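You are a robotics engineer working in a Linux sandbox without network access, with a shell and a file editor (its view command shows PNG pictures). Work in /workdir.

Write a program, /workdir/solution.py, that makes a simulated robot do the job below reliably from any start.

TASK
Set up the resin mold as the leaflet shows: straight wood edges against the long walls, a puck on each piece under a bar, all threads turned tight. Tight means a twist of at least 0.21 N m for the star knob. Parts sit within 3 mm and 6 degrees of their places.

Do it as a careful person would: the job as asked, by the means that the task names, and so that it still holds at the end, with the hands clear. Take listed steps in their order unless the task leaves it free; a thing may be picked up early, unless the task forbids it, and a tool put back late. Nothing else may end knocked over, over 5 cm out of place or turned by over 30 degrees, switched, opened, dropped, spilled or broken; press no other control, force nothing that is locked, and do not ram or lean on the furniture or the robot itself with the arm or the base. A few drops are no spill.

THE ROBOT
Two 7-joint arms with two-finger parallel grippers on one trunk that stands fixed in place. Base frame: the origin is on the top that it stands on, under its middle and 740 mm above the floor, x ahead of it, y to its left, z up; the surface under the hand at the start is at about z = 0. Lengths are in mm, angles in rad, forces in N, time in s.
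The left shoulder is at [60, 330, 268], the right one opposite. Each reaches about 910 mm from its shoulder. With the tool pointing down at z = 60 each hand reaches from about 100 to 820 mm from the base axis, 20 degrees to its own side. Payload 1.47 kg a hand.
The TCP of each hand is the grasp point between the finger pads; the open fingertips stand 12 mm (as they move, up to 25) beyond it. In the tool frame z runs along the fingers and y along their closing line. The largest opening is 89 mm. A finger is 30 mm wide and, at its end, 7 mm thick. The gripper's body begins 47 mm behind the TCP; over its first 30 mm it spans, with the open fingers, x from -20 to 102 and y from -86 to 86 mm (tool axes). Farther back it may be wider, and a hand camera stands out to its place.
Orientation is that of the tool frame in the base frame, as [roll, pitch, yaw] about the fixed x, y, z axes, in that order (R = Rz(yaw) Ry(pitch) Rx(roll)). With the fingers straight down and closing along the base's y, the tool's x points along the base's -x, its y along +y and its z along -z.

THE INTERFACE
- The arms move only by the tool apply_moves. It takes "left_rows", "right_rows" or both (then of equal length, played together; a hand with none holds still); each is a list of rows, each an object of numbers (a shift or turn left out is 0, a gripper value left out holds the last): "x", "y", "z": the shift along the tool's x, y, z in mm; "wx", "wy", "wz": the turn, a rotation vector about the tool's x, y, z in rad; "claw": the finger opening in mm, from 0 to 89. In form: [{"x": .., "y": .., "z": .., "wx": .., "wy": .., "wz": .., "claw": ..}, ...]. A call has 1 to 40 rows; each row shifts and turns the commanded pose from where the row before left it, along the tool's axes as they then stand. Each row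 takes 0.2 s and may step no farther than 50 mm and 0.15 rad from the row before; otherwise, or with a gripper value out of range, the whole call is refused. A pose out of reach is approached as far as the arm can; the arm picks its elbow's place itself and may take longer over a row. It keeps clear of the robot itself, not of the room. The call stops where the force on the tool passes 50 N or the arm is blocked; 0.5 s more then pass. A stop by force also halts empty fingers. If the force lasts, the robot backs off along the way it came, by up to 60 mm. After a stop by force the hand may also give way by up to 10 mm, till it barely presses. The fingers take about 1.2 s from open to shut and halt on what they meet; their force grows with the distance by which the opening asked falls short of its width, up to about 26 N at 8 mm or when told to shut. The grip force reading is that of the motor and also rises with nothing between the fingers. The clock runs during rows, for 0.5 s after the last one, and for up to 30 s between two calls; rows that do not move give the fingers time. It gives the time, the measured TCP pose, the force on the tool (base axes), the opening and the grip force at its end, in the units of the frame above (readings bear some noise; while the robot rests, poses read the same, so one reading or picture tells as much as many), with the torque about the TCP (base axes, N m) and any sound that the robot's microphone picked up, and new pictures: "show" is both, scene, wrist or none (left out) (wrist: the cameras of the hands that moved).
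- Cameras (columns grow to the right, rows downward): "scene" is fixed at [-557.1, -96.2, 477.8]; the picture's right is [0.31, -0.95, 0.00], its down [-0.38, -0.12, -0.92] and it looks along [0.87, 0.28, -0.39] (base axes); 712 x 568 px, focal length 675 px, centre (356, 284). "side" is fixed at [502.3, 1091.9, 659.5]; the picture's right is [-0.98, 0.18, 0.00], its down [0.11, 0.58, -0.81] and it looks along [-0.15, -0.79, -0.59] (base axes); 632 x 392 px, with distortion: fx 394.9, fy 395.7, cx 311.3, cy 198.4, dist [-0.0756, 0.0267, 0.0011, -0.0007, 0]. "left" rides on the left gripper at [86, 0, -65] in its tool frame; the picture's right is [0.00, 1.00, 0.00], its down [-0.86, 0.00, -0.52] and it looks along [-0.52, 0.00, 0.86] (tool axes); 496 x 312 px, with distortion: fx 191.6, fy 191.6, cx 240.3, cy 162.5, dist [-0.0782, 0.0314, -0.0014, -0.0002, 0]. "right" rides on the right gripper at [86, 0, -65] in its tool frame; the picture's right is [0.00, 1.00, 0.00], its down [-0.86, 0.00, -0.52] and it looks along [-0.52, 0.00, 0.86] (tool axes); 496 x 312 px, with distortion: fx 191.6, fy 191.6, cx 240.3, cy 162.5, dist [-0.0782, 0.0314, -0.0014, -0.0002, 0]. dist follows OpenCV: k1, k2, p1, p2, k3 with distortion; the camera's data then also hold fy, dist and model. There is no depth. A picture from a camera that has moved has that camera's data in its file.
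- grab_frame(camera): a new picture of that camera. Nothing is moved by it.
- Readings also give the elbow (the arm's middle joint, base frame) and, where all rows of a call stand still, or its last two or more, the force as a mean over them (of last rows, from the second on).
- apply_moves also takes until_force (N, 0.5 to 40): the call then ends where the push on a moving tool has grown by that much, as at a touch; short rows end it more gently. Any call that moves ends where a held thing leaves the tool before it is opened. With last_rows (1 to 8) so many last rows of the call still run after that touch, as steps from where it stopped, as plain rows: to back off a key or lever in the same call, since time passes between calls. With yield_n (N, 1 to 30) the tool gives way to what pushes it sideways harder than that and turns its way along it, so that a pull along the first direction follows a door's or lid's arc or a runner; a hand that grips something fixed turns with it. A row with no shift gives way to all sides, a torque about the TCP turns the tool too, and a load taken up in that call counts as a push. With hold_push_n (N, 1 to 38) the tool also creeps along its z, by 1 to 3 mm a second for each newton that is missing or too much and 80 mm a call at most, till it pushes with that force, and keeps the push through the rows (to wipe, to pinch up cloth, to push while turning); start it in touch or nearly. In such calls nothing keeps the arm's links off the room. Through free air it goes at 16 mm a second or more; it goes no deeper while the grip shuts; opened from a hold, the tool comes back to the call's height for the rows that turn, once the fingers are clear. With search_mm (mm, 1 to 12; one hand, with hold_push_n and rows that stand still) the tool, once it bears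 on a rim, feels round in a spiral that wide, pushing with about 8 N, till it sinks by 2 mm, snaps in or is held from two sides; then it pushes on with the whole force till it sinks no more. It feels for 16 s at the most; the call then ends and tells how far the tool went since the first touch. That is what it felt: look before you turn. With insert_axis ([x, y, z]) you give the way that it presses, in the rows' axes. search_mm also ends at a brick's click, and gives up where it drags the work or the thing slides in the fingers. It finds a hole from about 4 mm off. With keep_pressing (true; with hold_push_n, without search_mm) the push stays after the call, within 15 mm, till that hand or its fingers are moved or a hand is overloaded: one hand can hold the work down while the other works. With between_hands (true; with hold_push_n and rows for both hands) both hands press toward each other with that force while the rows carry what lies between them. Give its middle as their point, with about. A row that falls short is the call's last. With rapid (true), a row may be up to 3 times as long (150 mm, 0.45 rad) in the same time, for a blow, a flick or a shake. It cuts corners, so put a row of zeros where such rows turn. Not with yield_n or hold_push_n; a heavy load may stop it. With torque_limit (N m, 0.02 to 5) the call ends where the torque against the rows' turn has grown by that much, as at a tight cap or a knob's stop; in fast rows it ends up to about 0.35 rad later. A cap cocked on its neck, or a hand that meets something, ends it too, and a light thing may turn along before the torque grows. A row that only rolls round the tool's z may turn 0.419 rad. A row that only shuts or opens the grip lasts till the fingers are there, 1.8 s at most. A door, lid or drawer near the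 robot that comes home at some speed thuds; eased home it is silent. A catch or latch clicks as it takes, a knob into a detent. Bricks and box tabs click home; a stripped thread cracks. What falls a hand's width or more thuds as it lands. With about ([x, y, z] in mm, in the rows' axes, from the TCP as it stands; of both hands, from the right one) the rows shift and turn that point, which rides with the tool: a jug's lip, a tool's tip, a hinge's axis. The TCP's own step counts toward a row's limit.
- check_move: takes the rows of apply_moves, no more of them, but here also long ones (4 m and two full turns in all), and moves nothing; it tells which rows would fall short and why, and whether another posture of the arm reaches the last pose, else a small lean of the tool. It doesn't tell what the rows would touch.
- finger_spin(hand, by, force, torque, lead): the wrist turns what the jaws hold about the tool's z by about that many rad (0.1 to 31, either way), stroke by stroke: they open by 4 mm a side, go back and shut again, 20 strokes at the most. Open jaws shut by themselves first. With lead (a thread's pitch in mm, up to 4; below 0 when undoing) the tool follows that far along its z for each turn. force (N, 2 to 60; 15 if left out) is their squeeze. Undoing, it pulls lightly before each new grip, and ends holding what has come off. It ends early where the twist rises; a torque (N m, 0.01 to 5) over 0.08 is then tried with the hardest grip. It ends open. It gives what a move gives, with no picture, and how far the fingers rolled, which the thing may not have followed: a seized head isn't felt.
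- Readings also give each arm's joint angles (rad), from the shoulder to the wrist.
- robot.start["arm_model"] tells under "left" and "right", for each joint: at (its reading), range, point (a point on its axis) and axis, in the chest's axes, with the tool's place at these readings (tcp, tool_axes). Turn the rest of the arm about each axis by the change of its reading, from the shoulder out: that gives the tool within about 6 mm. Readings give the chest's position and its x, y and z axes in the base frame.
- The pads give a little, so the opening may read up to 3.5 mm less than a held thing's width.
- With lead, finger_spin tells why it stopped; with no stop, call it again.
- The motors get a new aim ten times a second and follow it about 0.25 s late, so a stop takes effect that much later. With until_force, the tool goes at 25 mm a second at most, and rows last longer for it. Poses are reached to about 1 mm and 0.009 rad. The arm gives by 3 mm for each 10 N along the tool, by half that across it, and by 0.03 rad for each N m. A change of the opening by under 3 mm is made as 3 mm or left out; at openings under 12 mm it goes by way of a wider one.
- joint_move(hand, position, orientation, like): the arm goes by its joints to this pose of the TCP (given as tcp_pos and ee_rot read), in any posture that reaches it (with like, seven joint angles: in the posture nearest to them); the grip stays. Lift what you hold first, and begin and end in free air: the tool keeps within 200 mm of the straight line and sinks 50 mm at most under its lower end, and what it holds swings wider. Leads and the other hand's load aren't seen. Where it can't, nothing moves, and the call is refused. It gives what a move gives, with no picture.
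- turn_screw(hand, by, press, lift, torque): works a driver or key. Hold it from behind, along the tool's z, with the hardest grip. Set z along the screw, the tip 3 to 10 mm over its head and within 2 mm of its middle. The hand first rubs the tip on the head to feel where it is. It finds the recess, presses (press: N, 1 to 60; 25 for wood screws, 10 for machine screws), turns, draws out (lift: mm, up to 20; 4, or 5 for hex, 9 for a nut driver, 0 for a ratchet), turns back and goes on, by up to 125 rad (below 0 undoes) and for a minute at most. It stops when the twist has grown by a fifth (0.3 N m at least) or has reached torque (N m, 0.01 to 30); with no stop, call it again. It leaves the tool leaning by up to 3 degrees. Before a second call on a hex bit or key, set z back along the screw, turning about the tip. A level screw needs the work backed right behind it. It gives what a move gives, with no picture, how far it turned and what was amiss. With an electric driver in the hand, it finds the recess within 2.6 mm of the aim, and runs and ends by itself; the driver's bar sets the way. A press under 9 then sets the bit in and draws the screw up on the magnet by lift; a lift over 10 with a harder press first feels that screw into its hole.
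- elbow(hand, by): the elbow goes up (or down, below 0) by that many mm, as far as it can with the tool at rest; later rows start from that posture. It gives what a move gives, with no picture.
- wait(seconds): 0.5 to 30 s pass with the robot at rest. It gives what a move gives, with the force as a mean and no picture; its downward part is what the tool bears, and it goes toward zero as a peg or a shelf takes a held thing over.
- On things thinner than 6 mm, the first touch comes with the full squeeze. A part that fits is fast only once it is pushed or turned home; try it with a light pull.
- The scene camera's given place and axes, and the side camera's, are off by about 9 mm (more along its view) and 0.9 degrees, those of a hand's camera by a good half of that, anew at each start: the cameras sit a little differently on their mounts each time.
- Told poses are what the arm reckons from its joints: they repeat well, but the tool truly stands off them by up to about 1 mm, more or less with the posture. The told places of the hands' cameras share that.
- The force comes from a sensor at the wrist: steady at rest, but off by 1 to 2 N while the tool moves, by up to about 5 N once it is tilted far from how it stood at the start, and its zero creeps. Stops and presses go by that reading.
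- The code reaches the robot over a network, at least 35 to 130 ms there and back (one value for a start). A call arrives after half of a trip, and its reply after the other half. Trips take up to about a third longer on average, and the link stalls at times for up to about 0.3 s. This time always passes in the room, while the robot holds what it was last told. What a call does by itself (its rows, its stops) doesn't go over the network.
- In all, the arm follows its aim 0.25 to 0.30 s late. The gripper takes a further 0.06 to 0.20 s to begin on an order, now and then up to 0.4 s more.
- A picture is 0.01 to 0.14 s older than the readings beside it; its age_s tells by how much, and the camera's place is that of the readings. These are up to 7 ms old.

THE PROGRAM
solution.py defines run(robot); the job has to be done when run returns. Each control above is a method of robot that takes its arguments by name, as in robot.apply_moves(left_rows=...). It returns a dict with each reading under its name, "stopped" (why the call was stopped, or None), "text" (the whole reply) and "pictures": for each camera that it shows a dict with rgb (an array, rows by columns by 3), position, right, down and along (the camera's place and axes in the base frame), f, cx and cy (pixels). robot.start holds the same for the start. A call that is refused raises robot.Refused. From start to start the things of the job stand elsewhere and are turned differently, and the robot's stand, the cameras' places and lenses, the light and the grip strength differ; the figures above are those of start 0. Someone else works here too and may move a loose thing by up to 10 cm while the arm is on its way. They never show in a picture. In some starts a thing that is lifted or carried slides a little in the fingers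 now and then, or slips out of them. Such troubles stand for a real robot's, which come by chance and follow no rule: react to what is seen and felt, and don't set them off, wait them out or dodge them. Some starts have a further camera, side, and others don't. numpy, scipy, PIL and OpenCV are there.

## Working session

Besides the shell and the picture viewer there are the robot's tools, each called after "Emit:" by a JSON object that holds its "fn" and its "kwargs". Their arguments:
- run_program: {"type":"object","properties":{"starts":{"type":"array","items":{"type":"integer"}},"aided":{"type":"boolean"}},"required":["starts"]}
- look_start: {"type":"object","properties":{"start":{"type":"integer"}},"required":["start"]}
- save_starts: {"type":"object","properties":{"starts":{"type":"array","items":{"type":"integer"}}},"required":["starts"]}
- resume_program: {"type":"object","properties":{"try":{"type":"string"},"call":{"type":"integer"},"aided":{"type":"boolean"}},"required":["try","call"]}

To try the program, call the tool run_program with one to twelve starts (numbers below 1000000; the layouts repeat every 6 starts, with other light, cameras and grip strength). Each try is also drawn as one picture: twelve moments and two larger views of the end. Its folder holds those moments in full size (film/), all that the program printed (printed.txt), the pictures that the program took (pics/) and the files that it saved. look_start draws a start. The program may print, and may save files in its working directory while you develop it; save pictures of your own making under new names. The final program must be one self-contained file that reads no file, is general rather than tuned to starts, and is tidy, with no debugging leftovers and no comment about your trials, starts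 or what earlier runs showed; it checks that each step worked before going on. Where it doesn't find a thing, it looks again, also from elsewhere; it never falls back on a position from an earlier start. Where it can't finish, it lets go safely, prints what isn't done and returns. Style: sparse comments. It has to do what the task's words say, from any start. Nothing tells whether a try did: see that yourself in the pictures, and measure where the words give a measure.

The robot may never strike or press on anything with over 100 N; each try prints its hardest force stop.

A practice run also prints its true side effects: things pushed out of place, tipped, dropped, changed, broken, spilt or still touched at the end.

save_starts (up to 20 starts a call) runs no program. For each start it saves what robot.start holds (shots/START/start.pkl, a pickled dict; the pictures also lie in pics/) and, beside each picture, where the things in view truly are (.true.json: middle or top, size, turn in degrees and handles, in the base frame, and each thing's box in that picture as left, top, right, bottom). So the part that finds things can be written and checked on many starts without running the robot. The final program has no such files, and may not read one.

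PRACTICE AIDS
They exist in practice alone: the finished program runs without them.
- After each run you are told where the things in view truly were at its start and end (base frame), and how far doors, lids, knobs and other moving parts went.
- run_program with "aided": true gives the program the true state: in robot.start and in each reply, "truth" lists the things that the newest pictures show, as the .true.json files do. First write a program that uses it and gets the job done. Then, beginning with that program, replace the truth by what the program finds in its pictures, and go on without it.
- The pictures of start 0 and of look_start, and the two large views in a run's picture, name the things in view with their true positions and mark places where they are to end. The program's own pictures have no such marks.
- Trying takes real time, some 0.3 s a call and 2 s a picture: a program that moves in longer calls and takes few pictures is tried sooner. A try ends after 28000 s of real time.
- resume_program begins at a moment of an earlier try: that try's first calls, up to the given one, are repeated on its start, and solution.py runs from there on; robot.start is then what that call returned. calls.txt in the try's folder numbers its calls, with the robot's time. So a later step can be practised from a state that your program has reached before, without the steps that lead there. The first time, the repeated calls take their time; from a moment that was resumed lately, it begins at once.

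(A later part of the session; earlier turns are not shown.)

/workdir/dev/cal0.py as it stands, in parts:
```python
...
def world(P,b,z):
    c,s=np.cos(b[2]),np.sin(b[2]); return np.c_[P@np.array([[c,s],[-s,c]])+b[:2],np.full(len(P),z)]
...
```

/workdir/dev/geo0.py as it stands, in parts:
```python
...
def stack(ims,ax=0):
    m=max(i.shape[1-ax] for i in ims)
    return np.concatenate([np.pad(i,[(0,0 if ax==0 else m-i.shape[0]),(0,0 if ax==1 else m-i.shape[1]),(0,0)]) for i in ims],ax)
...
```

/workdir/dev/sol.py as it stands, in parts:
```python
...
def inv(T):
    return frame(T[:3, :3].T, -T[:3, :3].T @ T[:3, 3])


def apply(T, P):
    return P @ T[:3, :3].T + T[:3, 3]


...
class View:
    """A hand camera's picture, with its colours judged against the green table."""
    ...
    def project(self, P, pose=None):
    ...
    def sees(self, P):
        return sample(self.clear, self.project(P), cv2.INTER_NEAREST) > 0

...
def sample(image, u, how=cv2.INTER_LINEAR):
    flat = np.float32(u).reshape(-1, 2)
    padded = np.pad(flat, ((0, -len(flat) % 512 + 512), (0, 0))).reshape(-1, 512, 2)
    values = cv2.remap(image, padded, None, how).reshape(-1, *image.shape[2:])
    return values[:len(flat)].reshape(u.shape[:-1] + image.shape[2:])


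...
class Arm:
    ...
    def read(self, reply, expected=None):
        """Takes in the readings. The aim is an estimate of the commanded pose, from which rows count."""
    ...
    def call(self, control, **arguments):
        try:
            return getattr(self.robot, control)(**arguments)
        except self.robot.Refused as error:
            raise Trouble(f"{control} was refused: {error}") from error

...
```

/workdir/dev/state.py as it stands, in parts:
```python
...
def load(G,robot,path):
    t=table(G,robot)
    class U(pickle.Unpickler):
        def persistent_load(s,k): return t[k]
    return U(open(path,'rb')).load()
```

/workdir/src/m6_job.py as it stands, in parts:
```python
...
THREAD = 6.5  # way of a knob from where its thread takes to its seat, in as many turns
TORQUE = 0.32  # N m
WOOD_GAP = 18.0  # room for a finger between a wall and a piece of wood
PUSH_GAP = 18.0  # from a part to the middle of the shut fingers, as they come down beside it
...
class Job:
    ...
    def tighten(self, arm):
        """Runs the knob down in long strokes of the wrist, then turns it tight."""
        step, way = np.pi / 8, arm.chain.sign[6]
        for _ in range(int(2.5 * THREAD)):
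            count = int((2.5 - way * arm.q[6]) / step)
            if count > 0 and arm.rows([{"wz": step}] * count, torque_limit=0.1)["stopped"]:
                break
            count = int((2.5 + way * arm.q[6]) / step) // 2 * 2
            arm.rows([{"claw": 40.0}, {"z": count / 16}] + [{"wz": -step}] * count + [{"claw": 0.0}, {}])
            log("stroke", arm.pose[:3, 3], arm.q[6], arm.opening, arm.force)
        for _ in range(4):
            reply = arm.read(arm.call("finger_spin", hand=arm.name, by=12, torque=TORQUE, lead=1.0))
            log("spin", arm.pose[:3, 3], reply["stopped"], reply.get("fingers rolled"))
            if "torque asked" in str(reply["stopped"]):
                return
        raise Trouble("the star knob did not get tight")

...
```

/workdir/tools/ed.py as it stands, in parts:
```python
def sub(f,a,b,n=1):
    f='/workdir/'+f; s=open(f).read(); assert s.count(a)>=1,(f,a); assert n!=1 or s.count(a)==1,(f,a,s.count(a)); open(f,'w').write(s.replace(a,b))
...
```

```bash
cd /workdir; grep -E "PROBE|EXTRA|spin" runs/031_start75/log.txt | cut -d' ' -f3-
```

```text
spin [353.4 -171.8 94.93] the twist at the wrist rose to the torque asked for 0.02
PROBE zero -0.02
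PROBE -0.024 29.60 0.227 [0.32 0.21 0.19 0.19]
PROBE -0.036 29.60 0.200 [0.21 0.18 0.22 0.19]
PROBE -0.060 29.60 0.180 [0.27 0.18 0.14 0.13]
PROBE -0.080 29.60 0.210 [0.35 0.2 0.15 0.14]
PROBE -0.101 29.60 0.223 [0.31 0.25 0.18 0.15]
PROBE -0.118 29.60 0.268 [0.38 0.28 0.21 0.2]
PROBE -0.139 29.60 0.237 [0.33 0.22 0.21 0.19]
PROBE -0.160 29.60 0.240 [0.29 0.26 0.21 0.2]
PROBE -0.181 29.90 0.263 [0.39 0.3 0.17 0.19]
PROBE -0.197 29.90 0.247 [0.4 0.22 0.18 0.19]
PROBE -0.218 29.90 0.257 [0.46 0.23 0.19 0.15]
PROBE -0.239 29.90 0.300 [0.45 0.27 0.24 0.24]
PROBE -0.258 29.90 0.305 [0.44 0.34 0.26 0.18]
PROBE -0.279 29.90 0.330 [0.49 0.34 0.32 0.17]
PROBE -0.298 29.90 0.353 [0.57 0.33 0.36 0.15]
PROBE -0.317 29.90 0.290 [0.43 0.27 0.27 0.19]
PROBE -0.336 29.90 0.263 [0.41 0.23 0.25 0.16]
PROBE -0.356 29.90 0.350 [0.53 0.28 0.31 0.28]
PROBE -0.378 30.40 0.368 [0.4 0.45 0.32 0.3]
PROBE -0.401 30.40 0.353 [0.46 0.38 0.25 0.32]
PROBE -0.422 30.40 0.310 [0.44 0.27 0.21 0.32]
PROBE -0.443 30.40 0.348 [0.41 0.35 0.32 0.31]
PROBE -0.459 30.40 0.320 [0.45 0.34 0.21 0.28]
PROBE -0.477 30.80 0.345 [0.49 0.33 0.29 0.27]
PROBE zero -0.02
PROBE -0.021 29.90 -0.057 [-0.06]
PROBE -0.046 29.90 -0.028 [-0.03]
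PROBE -0.068 29.60 0.065 [0.18 0.07 -0.02 0.02]
PROBE -0.084 29.60 0.115 [0.11 0.22 -0.01 0.13]
PROBE -0.106 29.60 0.200 [0.36 0.29 0.05 0.09]
PROBE -0.124 29.60 0.280 [0.39 0.33 0.3 0.09]
PROBE -0.148 29.60 0.232 [0.26 0.31 0.08 0.27]
PROBE -0.160 29.60 0.253 [0.28 0.36 0.19 0.17]
PROBE -0.181 29.60 0.282 [0.36 0.31 0.24 0.21]
PROBE -0.204 29.60 0.328 [0.33 0.44 0.37 0.16]
PROBE -0.225 29.90 0.323 [0.4 0.39 0.37 0.12]
PROBE -0.246 29.90 0.263 [0.5 0.17 0.12 0.25]
PROBE -0.262 29.90 0.272 [0.45 0.37 0.16 0.1]
PROBE -0.282 29.90 0.263 [0.36 0.18 0.3 0.2]
PROBE -0.304 29.90 0.310 [0.52 0.25 0.14 0.32]
PROBE -0.324 29.90 0.302 [0.49 0.27 0.15 0.29]
PROBE -0.346 29.90 0.372 [0.45 0.49 0.23 0.31]
PROBE -0.365 29.90 0.333 [0.58 0.26 0.32 0.16]
PROBE -0.386 29.90 0.343 [0.56 0.26 0.36 0.18]
PROBE -0.405 29.90 0.343 [0.35 0.44 0.36 0.21]
PROBE -0.426 29.90 0.340 [0.39 0.38 0.33 0.25]
PROBE -0.445 30.40 0.362 [0.52 0.43 0.29 0.2]
PROBE -0.464 30.40 0.212 [0.4 0.18 0.14 0.12]
PROBE -0.483 30.40 0.340 [0.39 0.42 0.31 0.23]
PROBE -0.503 30.40 0.335 [0.54 0.25 0.18 0.36]
PROBE -0.525 30.40 0.312 [0.51 0.32 0.23 0.18]
PROBE zero -0.02
PROBE -0.027 29.90 -0.092 [-0.09]
PROBE -0.045 29.90 0.027 [0.03]
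PROBE -0.073 29.60 0.125 [0.21 0.07 0.11 0.12]
PROBE -0.091 29.60 0.060 [0.14 0.1 -0 0.01]
PROBE -0.108 29.60 0.142 [0.24 0.1 0.04 0.2]
PROBE -0.133 29.60 0.080 [0.22 0.07 0.06 -0.02]
PROBE -0.150 29.60 0.140 [0.3 0.2 0.06 0.01]
PROBE -0.174 29.60 0.225 [0.22 0.28 0.21 0.2]
PROBE -0.189 29.60 0.210 [0.34 0.3 0.23 -0.02]
PROBE -0.211 29.60 0.228 [0.15 0.21 0.28 0.28]
PROBE -0.230 29.60 0.158 [0.28 0.35 -0 0.01]
PROBE -0.253 29.60 0.107 [0.33 0.05 0.03 0.03]
PROBE -0.270 29.60 0.163 [0.25 0.29 0.03 0.09]
PROBE -0.295 29.60 0.200 [0.23 0.09 0.19 0.3]
PROBE -0.311 29.60 0.258 [0.33 0.07 0.41 0.23]
PROBE -0.331 29.60 0.192 [0.37 0.37 0.03 0.01]
PROBE -0.347 29.60 0.328 [0.48 0.12 0.37 0.35]
PROBE -0.368 29.90 0.280 [0.51 0.39 0.2 0.03]
PROBE -0.389 29.90 0.260 [0.41 0.43 0.15 0.06]
PROBE -0.410 29.90 0.292 [0.56 0.18 0.09 0.35]
PROBE -0.431 29.90 0.325 [0.35 0.2 0.39 0.37]
PROBE -0.452 29.90 0.235 [0.56 0.14 0.17 0.08]
PROBE -0.466 29.90 0.417 [0.51 0.43 0.41 0.33]
PROBE -0.486 29.90 0.235 [0.38 0.37 0.1 0.1]
PROBE -0.504 29.90 0.258 [0.31 0.19 0.22 0.32]
PROBE -0.527 29.90 0.338 [0.43 0.29 0.21 0.43]
EXTRA the twist at the wrist rose to the torque asked for 0.58
PROBE zero -0.01
PROBE -0.022 29.60 0.285 [0.39 0.31 0.36 0.08]
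PROBE -0.042 29.60 0.282 [0.46 0.28 0.2 0.19]
PROBE -0.061 29.90 0.292 [0.36 0.25 0.27 0.29]
PROBE -0.081 29.90 0.377 [0.66 0.53 0.2 0.12]
PROBE -0.102 29.90 0.420 [0.61 0.31 0.37 0.39]
PROBE -0.121 29.90 0.323 [0.44 0.36 0.34 0.15]
PROBE -0.140 29.90 0.275 [0.36 0.27 0.17 0.3]
PROBE -0.159 29.90 0.398 [0.56 0.4 0.35 0.28]
PROBE -0.179 29.90 0.250 [0.37 0.22 0.31 0.1]
PROBE -0.201 30.40 0.297 [0.59 0.2 0.19 0.21]
PROBE -0.220 30.40 0.350 [0.53 0.47 0.19 0.21]
PROBE -0.240 30.40 0.287 [0.42 0.22 0.24 0.27]
PROBE -0.259 30.40 0.330 [0.52 0.39 0.15 0.26]
PROBE -0.280 30.80 0.340 [0.45 0.39 0.31 0.21]
PROBE -0.299 30.80 0.288 [0.41 0.24 0.26 0.24]
PROBE -0.320 30.80 0.305 [0.51 0.35 0.18 0.18]
PROBE -0.339 30.80 0.245 [0.31 0.37 0.14 0.16]
PROBE -0.360 31.30 0.273 [0.33 0.21 0.26 0.29]
PROBE -0.380 31.30 0.258 [0.37 0.33 0.16 0.17]
PROBE -0.400 31.30 0.270 [0.43 0.34 0.13 0.18]
PROBE -0.419 31.30 0.238 [0.43 0.22 0.12 0.18]
PROBE -0.440 31.30 0.265 [0.33 0.26 0.17 0.3]
PROBE -0.461 31.60 0.297 [0.42 0.34 0.26 0.17]
PROBE -0.482 31.60 0.280 [0.3 0.28 0.29 0.25]
```

```bash
cd /workdir
python - <<'E'
import sys; sys.path.insert(0,'tools')
from ed import *
sub('src/m6_job.py','TORQUE = 0.32  # N m\n','TORQUES = (0.5, 0.5, 0.45, 0.4, 0.35)  # N m at the wrist; less is asked of fingers that slip over the lobes\n')
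sub('src/m6_job.py','''        for _ in range(4):
            reply = arm.read(arm.call("finger_spin", hand=arm.name, by=12, torque=TORQUE, lead=1.0))''','''        for torque in TORQUES:
            reply = arm.read(arm.call("finger_spin", hand=arm.name, by=12, torque=torque, lead=1.0))''')
E
for s in 74 78; do grep -n -B3 -A6 "trouble" runs/030_start$s/log.txt | cut -c1-260; grep REFUSED runs/030_start$s/trace.txt | cut -c1-250; done; cat src/m4_world.py
```

```text
95-c193 p53 left at [0.8 0.0 0.0|0 0 -2] 43 [1 1]
96-c193 p53 @
97-c193 p53 walnut piece right [34 184] -> [400 270] slot 0.80 2.10 4.60 [1.02 0.5 0.64 2.11 -0.47 0.67 -2.22] [0.59 1.08 0.82 1.18 -0.77 1.18 -2.48]
98:c194 p53 trouble the right arm finds no free way
99-c199 p54 base [0.3 0.3 0.1|-0 -0 1] 322 [0.31 0.33] 322 322 322
100-c201 p55 @
101-c201 p55 walnut piece right [34 184] -> [400 269] slot 0.80 3.20 4.70 [0.59 0.85 1.15 2.06 -1 0.96 -1.89] [0.53 1.15 0.98 1.17 -0.92 1.25 -2.43]
102-c216 p58 held [-0.2 -0.2 0.2|0 0 1] 52 [-2.1 -0.0 -1.2|0 19 3] 63
103-c216 p58 base [-0.2 0.6 0.2|-0 -0 0] 188 [0.35 0.32]
104-c216 p58 off [-0.1 0.2 -0.0|-3 -3 -0]
74-c160 p45 left at [0.0 0.6 0.0|0 0 -4] 97 [1 1]
75-c160 p45 @
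76-c160 p45 walnut piece right [80 147] -> [340 170] slot 0.50 2.80 2.90 [0.47 0.67 1.09 2.21 -0.87 0.8 1.12] [1.07 0.52 -0.01 1.87 0 0.75 0.17]
77:c169 p47 trouble the walnut piece is not where it was
78-c175 p48 base [1.9 -0.7 0.4|0 -0 -3] 364 [0.22 0.36] 361 364 364
79-c177 p49 @
80-c179 p50 traces walnut piece [80.51 146.2] 400
81-c181 p51 traces walnut piece [-12.41 158.1] 266
82-c194 p52 traces walnut piece [-17.75 158.6] 261
83-c194 p52 rests True [1.27 1.16 0.11 0.14 1.05 1 1.17 1.1 0.25 0.25 0.96 0.97] [1 1 0 0 0 0 -1 -1 0 0 0 0]
--
112-c247 p63 free 1.13 1.13 False
113-c247 p63 found walnut piece [66.45 235.7 12] [0 0 1] -2.67 [1.08 0.01 0.02]
114-c247 p63 walnut piece right [66 236] -> [70 130] spot 3.40 3.70 2.80 [0.92 0.73 0.91 1.95 -1.19 0.98 -1.1] [1.21 0.49 0.17 1.96 0.22 0.95 0.7] [0 0 1] [0 0 1] [-0.34 0 -0.94] [42.13 -0.67 38.42]
115:c269 p65 trouble the right arm cannot go on: it found no way there; nothing moved
116-c272 p66 held [-0.0 0.0 0.0|0 -0 0] 5 [-0.0 0.0 0.1|-0 0 -0] 3
117-c275 p66 left 89.37
118-c276 p66 left -0.43
119-c284 p68 base [2.6 -0.9 0.5|-0 -0 2] 315 [0.22 0.36] 312 314 315
120-c287 p69 @
121-c287 p69 walnut piece right [66 236] -> [70 130] spot 3.40 3.70 3.40 [0.9 0.75 0.94 1.95 -1.21 0.99 -1.1] [0.5 0.79 0.98 1.94 -0.44 1 1.16] [0 0 1] [0 0 1] [-0.34 0 -0.94] [42.13 -0.67 38.42]
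182 REFUSED joint_move {'hand': 'right', 'position': [-43.231984687713066, 108.69882480359968, 282.87482123595186], 'like': [0.7954959227073708, 0.311861100631421, 0.9608809683750592, 1.656254066787987, 0.1353809165183667, 1.627883033151998, -1.52801
184 REFUSED joint_move {'hand': 'right', 'position': [-43.231984687713066, 108.69882480359968, 282.87482123595186], 'like': [0.7954959227073708, 0.311861100631421, 0.9608809683750592, 1.656254066787987, 0.1353809165183667, 1.627883033151998, -1.52801
186 REFUSED joint_move {'hand': 'right', 'position': [-43.231984687713066, 108.69882480359968, 282.87482123595186], 'like': [0.7954959227073708, 0.311861100631421, 0.9608809683750592, 1.656254066787987, 0.1353809165183667, 1.627883033151998, -1.52801
248 REFUSED joint_move {'hand': 'right', 'position': [28.59655339983353, 217.21073551229486, 143.4207871571173], 'like': [0.7960425540767108, 0.5520423448226942, 1.0970009515460937, 1.9224246398125768, -0.9697960929970668, 1.0986481894284488, -1.2693
250 REFUSED joint_move {'hand': 'right', 'position': [28.59655339983353, 217.21073551229486, 143.4207871571173], 'like': [0.7960425540767108, 0.5520423448226942, 1.0970009515460937, 1.9224246398125768, -0.9697960929970668, 1.0986481894284488, -1.2693
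252 REFUSED joint_move {'hand': 'right', 'position': [28.59655339983353, 217.21073551229486, 143.4207871571173], 'like': [0.7960425540767108, 0.5520423448226942, 1.0970009515460937, 1.9224246398125768, -0.9697960929970668, 1.0986481894284488, -1.2693
264 REFUSED joint_move {'hand': 'right', 'position': [192.20446044386122, 133.4293196144098, 241.99817369089658], 'like': [0.7783657542551153, 0.02162290996348143, 0.7013869487709463, 2.0265513637325223, -0.48537417912901815, 1.1402994774442132, -0.6
266 REFUSED joint_move {'hand': 'right', 'position': [192.20446044386122, 133.4293196144098, 241.99817369089658], 'like': [0.7783657542551153, 0.02162290996348143, 0.7013869487709463, 2.0265513637325223, -0.48537417912901815, 1.1402994774442132, -0.6
268 REFUSED joint_move {'hand': 'right', 'position': [192.20446044386122, 133.4293196144098, 241.99817369089658], 'like': [0.7783657542551153, 0.02162290996348143, 0.7013869487709463, 2.0265513637325223, -0.48537417912901815, 1.1402994774442132, -0.6
300 REFUSED joint_move {'hand': 'right', 'position': [106.82059146185466, 150.48857803330344, 143.4207871571176], 'like': [0.38083013244441927, 0.6238171767017787, 1.156080288971514, 1.8795113957651306, -0.2925981284760947, 1.208688661060745, 1.12563
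302 REFUSED joint_move {'hand': 'right', 'position': [106.82059146185466, 150.48857803330344, 143.4207871571176], 'like': [0.38083013244441927, 0.6238171767017787, 1.156080288971514, 1.8795113957651306, -0.2925981284760947, 1.208688661060745, 1.12563


# ---------------------------------------------------------------- obstacles

class Part:
    def __init__(self, kind, pose, sure=True):
        self.kind, self.pose, self.sure = kind, pose, sure
        self.slot = None  # its place on the mold, once it was let go there
        self.done = False
        self.misfits = 0


def headroom(P, room):
    """Distance to the room's wall and the shelf on it, for points that far from the wall."""
    return np.minimum(room, 0.86 * (570 + 0.6 * room - P[..., 2]))


class World:
    """What is known to be in the way. Until the leaflet is found, only the air over seen table is free."""
    LOW, HIGH, CELL = np.array([-500.0, -1100.0, 0.0]), np.array([1200.0, 1100.0, 330.0]), 10.0

    def __init__(self, shoulders):
        self.shoulders = shoulders
        self.parts, self.fixtures = [], []
        self.base = self.leaflet = self.wall = self.clutter = None
        self.cells = grid(self.LOW[:2], self.HIGH[:2], self.CELL)
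        self.bare = np.zeros(self.cells.shape[:2], bool)
        self.inset = np.zeros(self.cells.shape[:2])

    def map_table(self, views):
        """Marks where the table was seen bare, and how far each cell lies inside its outline."""
        self.bare = np.any([v.shows("green", v.project(lifted(self.cells, 0))) for v in views], 0)
        wide = ndimage.binary_opening(self.bare, np.ones((4, 4)))
        labels, count = ndimage.label(ndimage.binary_dilation(wide, iterations=3))
        sizes = np.bincount(labels.ravel())
        seen = wide & (sizes[labels] > 0.2 * sizes[1:].max(initial=1))
        feet = [s[:2] + circle(64) for s in self.shoulders]
        if self.leaflet is None:
            feet += [view.tool[:2, 3] + circle(130) for view in views[:2]]
        hull = cv2.convexHull(np.float32(np.vstack([self.cells[seen], *feet])))[:, 0]
        sides = np.roll(hull, -1, 0) - hull
        normals = unit(sides)[:, ::-1] * [1, -1]
        self.inset = ((hull * normals).sum(1) - self.cells @ normals.T).min(-1)
        if self.leaflet is not None:
            back = normals[np.argmax(norm(sides) * (normals @ self.leaflet[:2, 1] > 0.85))]
            self.wall = np.r_[back, (hull @ back).max()]

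    def map_clutter(self, views):
        """Whatever stands on the table unexplained is an obstacle as high as it hides the table."""
        ground = lifted(self.cells, 1)
        known = np.min([self.stand_distance(ground), self.leaflet_distance(ground) - 8, self.kit_distance(ground)], 0)
        i, j = np.nonzero(~self.bare & (self.inset > 0) & (known > 14))
        heights = np.arange(0, self.HIGH[2], self.CELL)
        P = np.stack([lifted(self.cells[i, j], z + 5) for z in heights], 1)
        # Nothing tall can stand where the shoulders swing.
        tallest = np.min([1.6 * norm(P[..., :2] - s[:2]) for s in self.shoulders], 0).clip(max=260)
        hidden = ~np.any([v.shows("green", v.project(P)) for v in views], 0) & (heights < tallest)
        filled = np.zeros(self.bare.shape + heights.shape, bool)
        filled[i, j] = np.cumprod(hidden, 1)
        self.clutter = ndimage.distance_transform_edt(~filled, self.CELL) - 9

    def map_fixtures(self):
        """Lists the points on each thing that is no part of the kit."""
        P = grid(self.LOW, self.HIGH, self.CELL)
        filled = np.min([self.stand_distance(P), self.leaflet_distance(P), self.clutter + 6], 0) < 5
        labels, count = ndimage.label(filled)
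        labels[ndimage.binary_erosion(filled)] = 0
        self.fixtures = [("solid", P[labels == i + 1]) for i in range(count)]

    def lookouts(self, spot):
        """Places all over the table within reach, the nearest to the spot first."""
        cells = self.cells[::12, ::12][self.inset[::12, ::12] > 40]
        cells = cells[np.min([norm(cells - s[:2]) for s in self.shoulders], 0) < 850]
        return sorted(cells, key=lambda c: norm(c - spot))

    def move_base(self, pose):
        for part in self.parts:
            if part.slot is not None:
                part.pose = pose @ twist(between(self.base, part.pose))
        self.base = pose

    def stand_distance(self, P):
        d = [post_distance(P, -5, 0, 18, 1000), post_distance(P, 0, 0, 47, 105),
             box_distance(P - [-20, 0, 78], (92, 29), 29)]
        for x, y, _ in self.shoulders:
            d += [post_distance(P, x, y, 47, 200), post_distance(P, x, y, 64, 12),
                  box_distance(P - [x - 60, y, 0], (40, 28), 60)]
        return np.min(d, 0)

    def body_distance(self, P):
        """Distance to the zones about the stand that the robot keeps its hands out of."""
        d = [post_distance(P, -5, 0, 19, 1000), post_distance(P, 0, 0, 56, 65)]
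        for x, y, _ in self.shoulders:
            d += [post_distance(P, x, y, 66, 330), post_distance(P, x + 19, y, 0, 85) - 66]
        return np.min(d, 0)

    def leaflet_distance(self, P):
        P = apply(inv(self.leaflet), P)
        face = P[..., 2] * np.cos(1.08) - P[..., 1] * np.sin(1.08)
        return np.maximum(box_distance(P - [0, 130, 0], (216, 132), 275), face - 3) - P[..., 2].clip(0, 150) / 15

    def kit_distance(self, P, skip=()):
        local = apply(inv(self.base), P)
        return np.min([BASE.distance(local), post_distance(abs(local), *STUDS[-1], 3, STUD_TOP)]
                      + [p.kind.distance(apply(inv(p.pose), P)) for p in self.parts if p not in skip], 0)

    def tallest(self):
        return max([STUD_TOP + 6] + [p.kind.span(p.pose)[1] for p in self.parts if p.slot is None])

    def taken(self, P):
        near = np.min([self.stand_distance(P), self.leaflet_distance(P), self.kit_distance(P)], 0)
        return (near < 1.5) | (self.lookup(self.inset, P, 0) <= 0)

    def ballots(self, views, part, spot):
        known = [(p.kind.colour, apply(p.pose, p.kind.skin)) for p in (Part(BASE, self.base), *self.parts)
                 if p.sure and p is not part]
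        table = lifted(self.cells[self.inset > 0], 0)
        return [ballot(view, part.kind.colour, table, known + self.fixtures, spot) for view in views]

    def clearance(self, part, T):
        return self.distance(apply(T, part.kind.skin), (part,)).min()

    def traces(self, ballots, spot):
        """Free places about a spot that have the votes of the ballots, the lowest first."""
        cells = grid(spot - 200, spot + 200, 7).reshape(-1, 2)
        P = np.concatenate([lifted(cells, z) for z in (6, 16, 30, 46, 62, 72)])
        votes = np.array([sample(votes, view.project(P)) for view, votes, _ in ballots])
        P = P[(votes.sum(0) @ (1, -3, -0.7) > 0.5) & (self.lookup(self.inset, P, 0) > 0)]
        doubtful = [p for p in self.parts if not p.sure]
        return P[np.min([self.stand_distance(P), self.leaflet_distance(P), self.kit_distance(P, doubtful)], 0) > 0]

    def lookup(self, field, P, outside):
        index = ((P - self.LOW) / self.CELL).reshape(-1, 3).T[:field.ndim]
        return ndimage.map_coordinates(field, index, order=1, cval=outside).reshape(P.shape[:-1])

    def distance(self, P, skip=()):
        """Distance of points to all that stands on or behind the table."""
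        # No arm is to reach round the back of the mast.
        stand = np.minimum(self.stand_distance(P), beyond(P[..., 0] + 5, abs(P[..., 1]) - 18, 150 - P[..., 2]))
        if self.clutter is None:
            own = np.max([190 - norm(P[..., :2] - s[:2]) for s in self.shoulders], 0)
            air = np.minimum(P[..., 2] - 280, headroom(P, self.lookup(self.inset, P, 0)))
            return np.minimum(stand, np.maximum(air, 2 * own))
        d = np.min([stand, headroom(P, self.wall[2] - P[..., :2] @ self.wall[:2]),
                    self.leaflet_distance(P), self.lookup(self.clutter, P, 999)], 0)
        low = P[..., 2] < self.tallest() + 95
        d[low] = np.minimum(d[low], self.kit_distance(P[low], skip))
        return d
```

View /workdir/runs/030_start78/film.png

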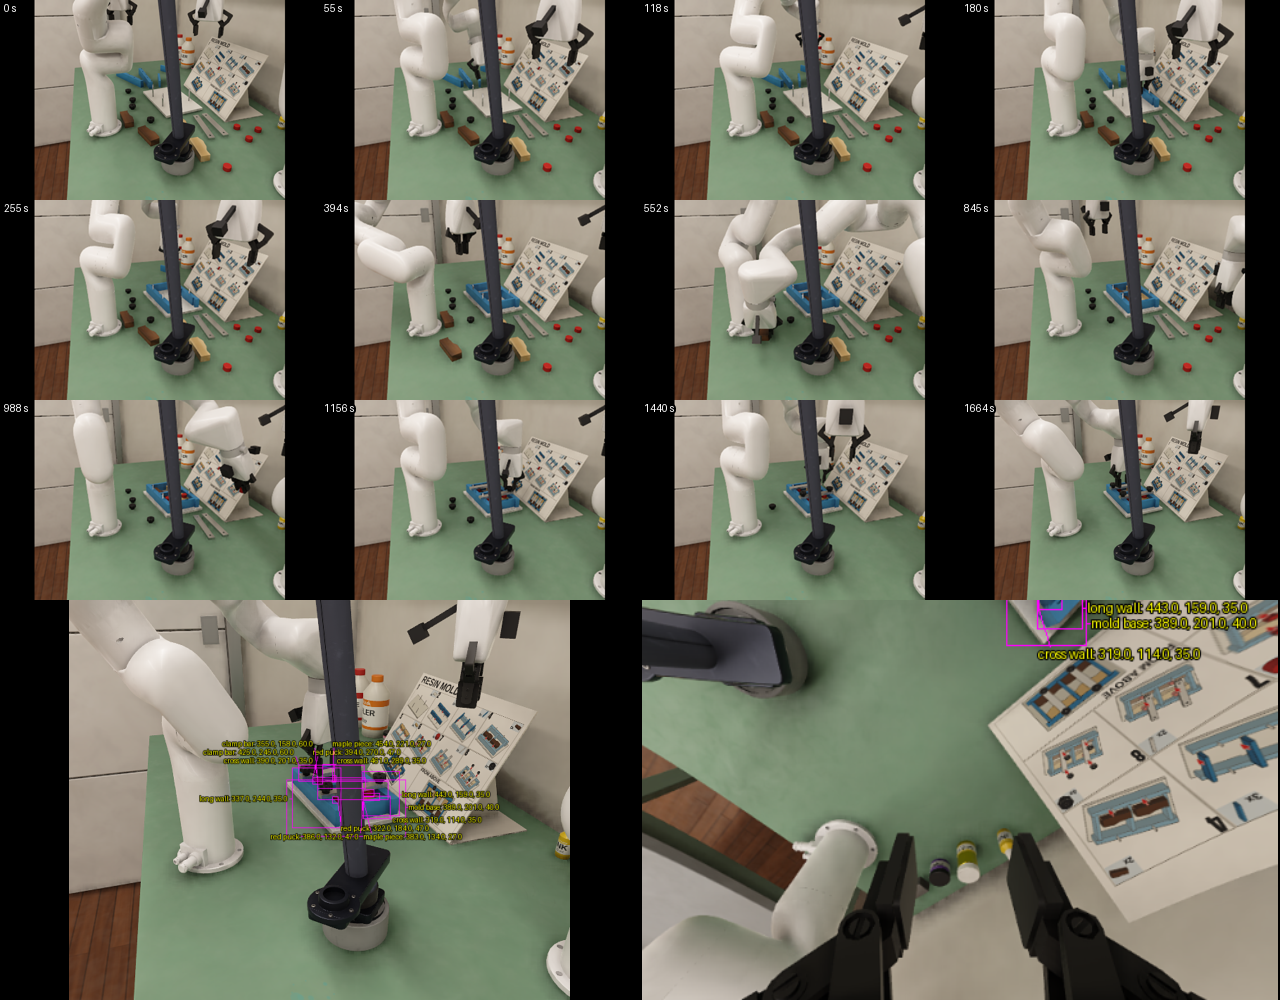

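```bash
cd /workdir; sed -n 76,135p runs/030_start78/log.txt | cut -c1-220; cat src/m2_kin.py; cat tools/stats.py | head -40
```

```text
c160 p45 walnut piece right [80 147] -> [340 170] slot 0.50 2.80 2.90 [0.47 0.67 1.09 2.21 -0.87 0.8 1.12] [1.07 0.52 -0.01 1.87 0 0.75 0.17]
c169 p47 trouble the walnut piece is not where it was
c175 p48 base [1.9 -0.7 0.4|0 -0 -3] 364 [0.22 0.36] 361 364 364
c177 p49 @
c179 p50 traces walnut piece [80.51 146.2] 400
c181 p51 traces walnut piece [-12.41 158.1] 266
c194 p52 traces walnut piece [-17.75 158.6] 261
c194 p52 rests True [1.27 1.16 0.11 0.14 1.05 1 1.17 1.1 0.25 0.25 0.96 0.97] [1 1 0 0 0 0 -1 -1 0 0 0 0]
c194 p52 rests False [1.28 1.18 1.17 1.02 1.03 1.07 1.17 1.1 1.17 1.28 1.17 1.17] [1 1 0.94 -0.81 -0.1 0.16 -1 -1 -1 1 0.96 -1]
c194 p52 free 0 1.27 False
c194 p52 found walnut piece [-14.61 160.1 12] [0 0 1] -2.11 [1.23 0.02 0.04]
c194 p52 walnut piece left [-15 160] -> [338 169] slot 1.00 3.00 2.60 [1.32 -0.4 0.81 2.95 0.39 0.79 2.77] [0.82 -0.12 -0.15 2.76 -0.54 0.56 2.04]
c208 p55 held [0.6 -0.0 0.2|-0 -0 1] 80 [0.2 0.1 1.3|-0 9 2] 77
c208 p55 base [-2.2 0.8 -0.0|-0 -0 5] 192 [0.4 0.3]
c208 p55 off [-1.6 -1.1 -0.4|3 2 4]
c211 p56 held [0.0 0.0 0.1|-0 -0 0] 79 [-0.1 0.1 0.6|-0 2 2] 79
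c211 p56 base [-0.2 0.1 0.1|-0 -0 0] 170 [0.4 0.3]
c211 p56 off [-0.4 0.5 -0.1|-4 -2 -0]
c213 p56 left -0.06
c216 p57 base [-0.2 -0.2 0.0|-0 -0 -0] 197 [0.37 0.31]
c216 p57 free z [-0.1 0.1 1.4|0 -19 -5]
c216 p57 left at [-0.1 18.1 0.0|0 0 -5] 117 [1 1]
c216 p57 @
c219 p58 base [0.4 0.0 0.1|-0 -0 -3] 248 [0.44 0.22]
c223 p58 pinch -0.30 [-0.6 -0.5 0.4]
c226 p59 base [-0.1 0.1 0.2|-0 -0 -2] 255 [0.43 0.22]
c226 p59 free z [0.4 -0.4 0.5|-0 28 -5]
c226 p59 left at [0.2 -0.4 0.0|0 0 -6] 88 [1 0.98]
c226 p59 @
c226 p59 push plan 5.36 right [139.7 281.8] [-66.88 -71.63] [1.32 0.36 0.04 1.92 0.43 0.73 1.81]
c238 p60 @
c241 p61 traces walnut piece [72.24 207.7] 362
c244 p62 traces walnut piece [62.65 234.2] 277
c247 p63 traces walnut piece [67.49 237.4] 251
c247 p63 rests True [1.04 1.13 0.21 0.21 0.85 0.87 0.97 1.03 0.25 0.25 0.79 0.78] [1 1 0 0 0 0 -1 -1 0 0 0 0]
c247 p63 rests False [1.05 1.13 0.47 0.59 0.97 1.02 1.04 1 0.64 0.64 1.06 1.04] [1 1 0.08 -0.14 0.64 -0.46 -0.99 -0.98 -0.23 0.28 0.97 -0.99]
c247 p63 free 1.13 1.13 False
c247 p63 found walnut piece [66.45 235.7 12] [0 0 1] -2.67 [1.08 0.01 0.02]
c247 p63 walnut piece right [66 236] -> [70 130] spot 3.40 3.70 2.80 [0.92 0.73 0.91 1.95 -1.19 0.98 -1.1] [1.21 0.49 0.17 1.96 0.22 0.95 0.7] [0 0 1] [0 0 1] [-0.34 0 -0.94] [42.13 -0.67 38.42]
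c269 p65 trouble the right arm cannot go on: it found no way there; nothing moved
c272 p66 held [-0.0 0.0 0.0|0 -0 0] 5 [-0.0 0.0 0.1|-0 0 -0] 3
c275 p66 left 89.37
c276 p66 left -0.43
c284 p68 base [2.6 -0.9 0.5|-0 -0 2] 315 [0.22 0.36] 312 314 315
c287 p69 @
c287 p69 walnut piece right [66 236] -> [70 130] spot 3.40 3.70 3.40 [0.9 0.75 0.94 1.95 -1.21 0.99 -1.1] [0.5 0.79 0.98 1.94 -0.44 1 1.16] [0 0 1] [0 0 1] [-0.34 0 -0.94] [42.13 -0.67 38.42]
c305 p72 held [0.0 0.0 -0.0|0 0 -0] 6 [1.6 0.0 -2.5|0 43 1] 18
c308 p72 left 40.91
c309 p72 left -2.99
c312 p73 @
c312 p73 walnut piece right [69 129] -> [408 256] slot 1.00 2.20 3.00 [1.42 0.4 0.03 2.09 0.26 0.83 -2.43] [0.59 0.81 0.56 1.6 -0.7 0.66 0.58]
c326 p76 held [-0.2 0.3 0.1|-0 -0 -1] 55 [0.5 0.3 3.2|-0 -35 -3] 58
c326 p76 base [-0.9 0.9 0.4|-0 -0 -1] 202 [0.23 0.35]
c326 p76 off [-1.6 -0.7 -0.4|-0 -0 -0]
c329 p77 held [0.2 -0.0 0.2|0 -0 0] 56 [-0.2 -0.0 2.0|-0 10 -0] 62
c329 p77 base [-0.3 0.5 0.3|0 -0 -2] 185 [0.2 0.36]
c329 p77 off [-0.2 -0.3 -0.1|0 -0 -2]
c331 p77 left 0.32
c334 p78 base [0.0 -0.4 0.2|-0 -0 -1] 204 [0.23 0.35]
c334 p78 free z [-1.5 0.4 0.5|0 -31 -1]


# ---------------------------------------------------------------- the robot's shape

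UPPER = np.array([52.5, 0, 293.0])
FORE = np.array([-77.5, 0, 342.5])
HAND = np.array([-76.0, 0, 246.8])
FLIP = np.diag([-1.0, -1.0, 1.0])
DOWN = np.diag([1.0, -1.0, -1.0])
CAMERA = frame(ry(-0.543) @ rz(np.pi / 2), (85.7, 0, -65.2))
OPEN = 89.0

# Capsules of the left arm: link, both ends, radius.
LINKS = [
    (0, (0, 0, -110), (0, 20, 0), 46), (1, (0, -72, 0), (0, -72, 95), 46), (1, (0, -36, 105), (0, 0, 115), 46),
    (1, (0, 0, 150), (0, 0, 220), 45), (2, (-30, -8, -40), (0, -20, 0), 45), (3, (0, 55, 0), (-77.5, 35, 70), 44),
    (3, (-77.5, 0, 100), (-77.5, 0, 170), 42), (4, (0, 20, -140), (0, 40, -110), 36),
    (4, (0, 40, -75), (0, 40, 0), 35), (5, (0, -25, 0), (-76, 0, 0), 43), (5, (-76, 0, 35), (-76, 0, 100), 41)]


def reach_of_tips(opening):
    return np.sqrt(54.7 ** 2 - (opening / 2 - 9.5) ** 2) - 30


def hand_balls(opening):
    """The gripper as balls (x, y, z, radius) in the tool frame."""
    tip, y = reach_of_tips(opening), opening / 2
    side = [(x, y + 3.5, tip - z, 3.5) for x in np.linspace(-12, 12, 5) for z in (3, 9, 16, 24, 33, 42)]
    side += [(x, y + r, tip - z, r) for x in (-3, 3) for z, r in ((17, 6), (24, 6), (32, 6), (43, 7.5), (58, 13))]
    side += [(x, 37 + 0.81 * y, tip - z, 12) for x in (-6, 6) for z in (68, 80)]
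    side += [(0, 45, -88, 18), (0, 24, -68, 24), (0, 16, -100, 33), (0, 12, -130, 35)]
    side += [(-46, 9, z, 17) for z in (-91, -109)]
    middle = [(0, 0, -68, 24), (91, 0, -81, 25), (60, 0, -105, 10)]
    return np.vstack([side, np.array(side) * [1, -1, 1, 1], middle])


class Chain:
    def __init__(self, start, hand):
        model = start["arm_model"][hand]
        self.shoulder = np.add(model["point"][0], start["chest position"])
        self.range = np.array(model["range"])
        up = np.sign(model["axis"][0][2])
        self.sign = np.array([up, 1, up, 1, up, 1, up])
        balls = [(link, p * [1, -up, 1], r) for link, a, b, r in LINKS
                 for p in np.linspace(a, b, 2 + int(norm(np.subtract(a, b)) / 45))]
        self.link, self.centre, self.radius = map(np.array, zip(*balls))

    def frames(self, q):
        q = np.asarray(q) * self.sign
        R, axes = np.eye(3), []
        for j in range(7):
            R = R @ (ry if j % 2 else rz)(q[..., j])
            axes.append(R)
        elbow = self.shoulder + axes[2] @ UPPER
        wrist = elbow + axes[3] @ FORE
        return axes, elbow, wrist, wrist + axes[5] @ HAND, R @ FLIP

    def pose(self, q):
        p, R = self.frames(q)[3:]
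        return frame(R, p)

    def balls(self, Q, hand):
        """Centres and radii of the balls of the arm and of the given hand, for many postures."""
        axes, elbow, wrist, p, R = self.frames(Q)
        origins = [0 * elbow + self.shoulder, elbow, wrist]
        parts = [origins[k // 2][:, None] + self.centre[self.link == k] @ axes[k].swapaxes(1, 2) for k in range(6)]
        parts.append(p[:, None] + hand[:, :3] @ R.swapaxes(1, 2))
        return np.concatenate(parts, 1), np.r_[self.radius, hand[:, 3]]

    def postures(self, T, count=120):
        """The postures that reach a tool pose, sampled over the last joint."""
        q7 = np.linspace(-2.85, 2.85, count)
        R6 = T[:3, :3] @ FLIP @ rz(-q7)
        reach = T[:3, 3] - R6 @ HAND - self.shoulder
        l1, l2 = norm(UPPER), norm(FORE)
        bend = (norm(reach) ** 2 - l1 ** 2 - l2 ** 2) / (2 * l1 * l2)
        keep = abs(bend) < 0.985
        q7, R6, u = q7[keep], R6[keep], unit(reach[keep])
        q4 = np.arccos(bend[keep]) + np.arctan2(UPPER[0], UPPER[2]) - np.arctan2(FORE[0], FORE[2])
        w = unit(UPPER + ry(q4) @ FORE)
        fore = ry(q4)[..., 2]
        along = (fore * w).sum(-1)
        across = fore - along[:, None] * w
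        lean = (R6[..., 1] * u).sum(-1)
        e1 = R6[..., 1] - lean[:, None] * u
        cos = -along * lean / np.maximum(norm(across) * norm(e1), 1e-9)
        e1, across = unit(e1), unit(across)
        found = []
        for side in (1, -1):
            n = cos[:, None] * e1 + side * np.sqrt(np.clip(1 - cos ** 2, 0, 1))[:, None] * np.cross(u, e1)
            R3 = np.stack([u, n, np.cross(u, n)], -1) @ np.stack([w, across, np.cross(w, across)], -2)
            M = (R3 @ ry(q4)).swapaxes(1, 2) @ R6
            q5, q6 = np.arctan2(-M[:, 0, 1], M[:, 1, 1]), np.arctan2(-M[:, 2, 0], M[:, 2, 2])
            for s in (1, -1):
                q1 = np.arctan2(s * R3[:, 1, 2], s * R3[:, 0, 2])
                q2 = s * np.arccos(np.clip(R3[:, 2, 2], -1, 1))
                q3 = np.arctan2(s * R3[:, 2, 1], -s * R3[:, 2, 0])
                found.append((np.stack([q1, q2, q3, q4, q5, q6, q7], -1) * self.sign)[abs(cos) <= 1])
        Q = np.concatenate(found)
        return Q[(self.slack(Q) > 0.2) & (abs(Q[:, 2]) < 1.9) & (abs(Q[:, 4]) < 1.9)]

    def folded(self, radius, z):
        """The plain posture with the tool straight down, so far ahead of the shoulder and so high."""
        wrist = np.array([radius + HAND[0], z + HAND[2] - self.shoulder[2]])
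        l1, l2 = norm(UPPER), norm(FORE)
        bend = np.arccos((wrist @ wrist - l1 ** 2 - l2 ** 2) / (2 * l1 * l2))
        q2 = np.arctan2(*wrist) - np.arctan2(l2 * np.sin(bend), l1 + l2 * np.cos(bend)) - np.arctan2(*UPPER[::2])
        q4 = bend + np.arctan2(*UPPER[::2]) - np.arctan2(*FORE[::2])
        return np.array([0, q2, 0, q4, 0, np.pi - q2 - q4, 0])

    def slack(self, q):
        return np.minimum(q - self.range[:, 0], self.range[:, 1] - q).min(-1)

    def jacobian(self, q):
        axes, elbow, wrist, p, R = self.frames(q)
        pivots = [self.shoulder] * 3 + [elbow, wrist, wrist, p]
        columns = []
        for j in range(7):
            axis = axes[j][..., 1 if j % 2 else 2] * self.sign[j]
            columns.append(np.concatenate([np.cross(axis, p - pivots[j]) / 300, axis], -1))
        return np.stack(columns, -1), p, R

    def follow(self, q, T):
        """The posture that a short straight move to T leads to."""
        for _ in range(3):
            J, p, R = self.jacobian(q)
            turn = Rot.from_matrix(T[:3, :3] @ R.swapaxes(-1, -2)).as_rotvec()
            error = np.concatenate([(T[:3, 3] - p) / 300, turn], -1)
            Jt = J.swapaxes(-1, -2)
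            q = q + (Jt @ np.linalg.solve(J @ Jt + 1e-4 * np.eye(6), error[..., None]))[..., 0]
        return q
import sys,glob,re,collections
import numpy as np
np.set_printoptions(precision=1,suppress=True,linewidth=220)
S=collections.defaultdict(lambda:collections.defaultdict(list))
num=lambda s:[float(x) for x in re.findall(r'-?\d+\.?\d*',s)]
for f in sorted(sum([glob.glob(f'/workdir/runs/{a}*/log.txt') for a in sys.argv[1:]],[])):
    kind=None
    for l in open(f):
        c,p,t=l.strip().split(' ',2)
        m=re.match(r'(long wall|cross wall|walnut|maple|puck|clamp bar|star knob).* (slot|spot) ',t)
        if m: kind=m[1] if m[2]=='slot' else None; tries=0; continue
        if not kind: continue
        if t.startswith('off'): tries+=1
        elif t.startswith('left at'): S[kind]['at'].append(num(t)[:7]); S[kind]['left'].append(last); S[kind]['tries'].append(tries-1)
        elif t.startswith('left'): last=num(t)[0]
        elif t.startswith('free z'): S[kind]['z'].append(num(t)[2])
for k,d in S.items():
    a=np.array(d['at']); print(k,len(a),'tries',collections.Counter(d['tries']).most_common(),'left',np.percentile(d['left'],[0,50,100]),'z',np.percentile(d['z'],[0,50,100]),'x',np.percentile(a[:,0],[0,50,100]),'y',np.percentile(a[:,1],[0,50,100]),'yaw',abs(a[:,5]).max(),'n',a[:,6].min())
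```

```bash
cd /workdir; ls -t view | head -80; ls dev; grep -l -i "panel" dev/*.py tools/*.py
```

```text
a.png
b.png
f1.png
f4.png
f2.png
f0.png
f5.png
f3.png
c.png
m_right1.png
m_right0.png
m_left1.png
m_left0.png
m_side1.png
m_side0.png
m_scene1.png
m_scene0.png
__pycache__
a.log
an_probe.py
an_probe2.py
an_probe3.py
an_probe4.py
an_probe5.py
an_ref.py
b.log
bound.pkl
cal0.py
cal_left0.pkl
data.py
fail0.pkl
fail1.pkl
fail2.pkl
fail3.pkl
fail4.pkl
fake.py
geo0.py
geo1.py
geo2.py
head.py
kin.py
kin0.py
limit.txt
mini.py
mini2.py
ov.py
ov2.py
p1.py
p2.py
p3.py
q.py
rec.py
resume.txt
room.py
snap
sol.py
state.py
t1.py
t2.py
t3.py
t4.py
t63.py
t_any.py
t_any2.py
t_any3.py
t_bevel.py
t_body.py
t_drag.py
t_gr.py
t_k.py
t_kin.py
t_mast.py
t_mir.py
t_mold.py
t_park.py
t_plan.py
t_puck.py
t_puck2.py
t_ring.py
t_snap.py
x_drop.py
x_ins.py
x_knob.py
x_lift.py
x_one.py
x_probe.py
x_run.py
x_survey.py
x_tight.py
```

```bash
cd /workdir; cat dev/state.py; cat > dev/t_leaf.py <<'E'
import sys,pickle,cv2,numpy as np,glob,types
sys.path.insert(0,'/workdir/dev')
import sol; from sol import *
import state
best=[]
for run in sys.argv[1:]:
    d=glob.glob(f'/workdir/runs/{run}*')[0]
    P=pickle.load(open(d+'/pics.pkl','rb'))
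    class R: pass
    job=state.load(vars(sol),R(),sorted(glob.glob(d+'/state*.pkl'))[0])
    L=job.world.leaflet
    u,v=np.meshgrid(np.arange(-220,220,0.25),np.arange(305,-5,-0.25))
    pts=apply(L,np.stack([u,v*np.cos(1.08),v*np.sin(1.08)],-1))
    for i,(h,pic,w,t,ctx) in enumerate(P):
        if ctx is None: continue
        arm=types.SimpleNamespace(name=h,mount=ctx['mount'][h],opening=w,green=ctx['green'][h])
        V=View(pic,arm)
        c=pts[::20,::20]; dist=apply(inv(V.pose),c)[...,2]; ok=V.sees(c)&(dist>20)
        best.append((run,i,V,pts,np.where(ok,dist,9999)))
n=len(best[0][4]),len(best[0][4][0])
D=np.array([b[4] for b in best]); D=ndimage.maximum_filter(D,(1,9,13))
pick=D.argmin(0)
out=np.zeros(best[0][3].shape,np.uint8)
for k in np.unique(pick):
    m=cv2.resize(np.uint8(pick==k),out.shape[1::-1],interpolation=cv2.INTER_NEAREST)>0
    out[m]=sample(best[k][2].rgb,best[k][2].project(best[k][3][m]),cv2.INTER_CUBIC).clip(0,255)
cv2.imwrite('/workdir/view/a.png',out[...,::-1])
E
python dev/t_leaf.py 030_start75
```

```text
import pickle
def table(G,robot):
    t={k:v for k,v in G.items() if (isinstance(v,type) and v.__module__==G['__name__'] and k[0]!='_') or type(v).__name__=='Kind'}
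    t['robot']=robot
    for i,(k,slots) in enumerate(G['STEPS']):
        for j,s in enumerate(slots): t[f's{i}{j}']=s
    return t
def dump(job,G,path):
    ids={id(v):k for k,v in table(G,job.robot).items()}
    class P(pickle.Pickler):
        def persistent_id(s,o): return ids.get(id(o))
    views,job.views=job.views,[]
    with open(path,'wb') as f: P(f).dump(job)
    job.views=views
def load(G,robot,path):
    t=table(G,robot)
    class U(pickle.Unpickler):
        def persistent_load(s,k): return t[k]
    return U(open(path,'rb')).load()
```

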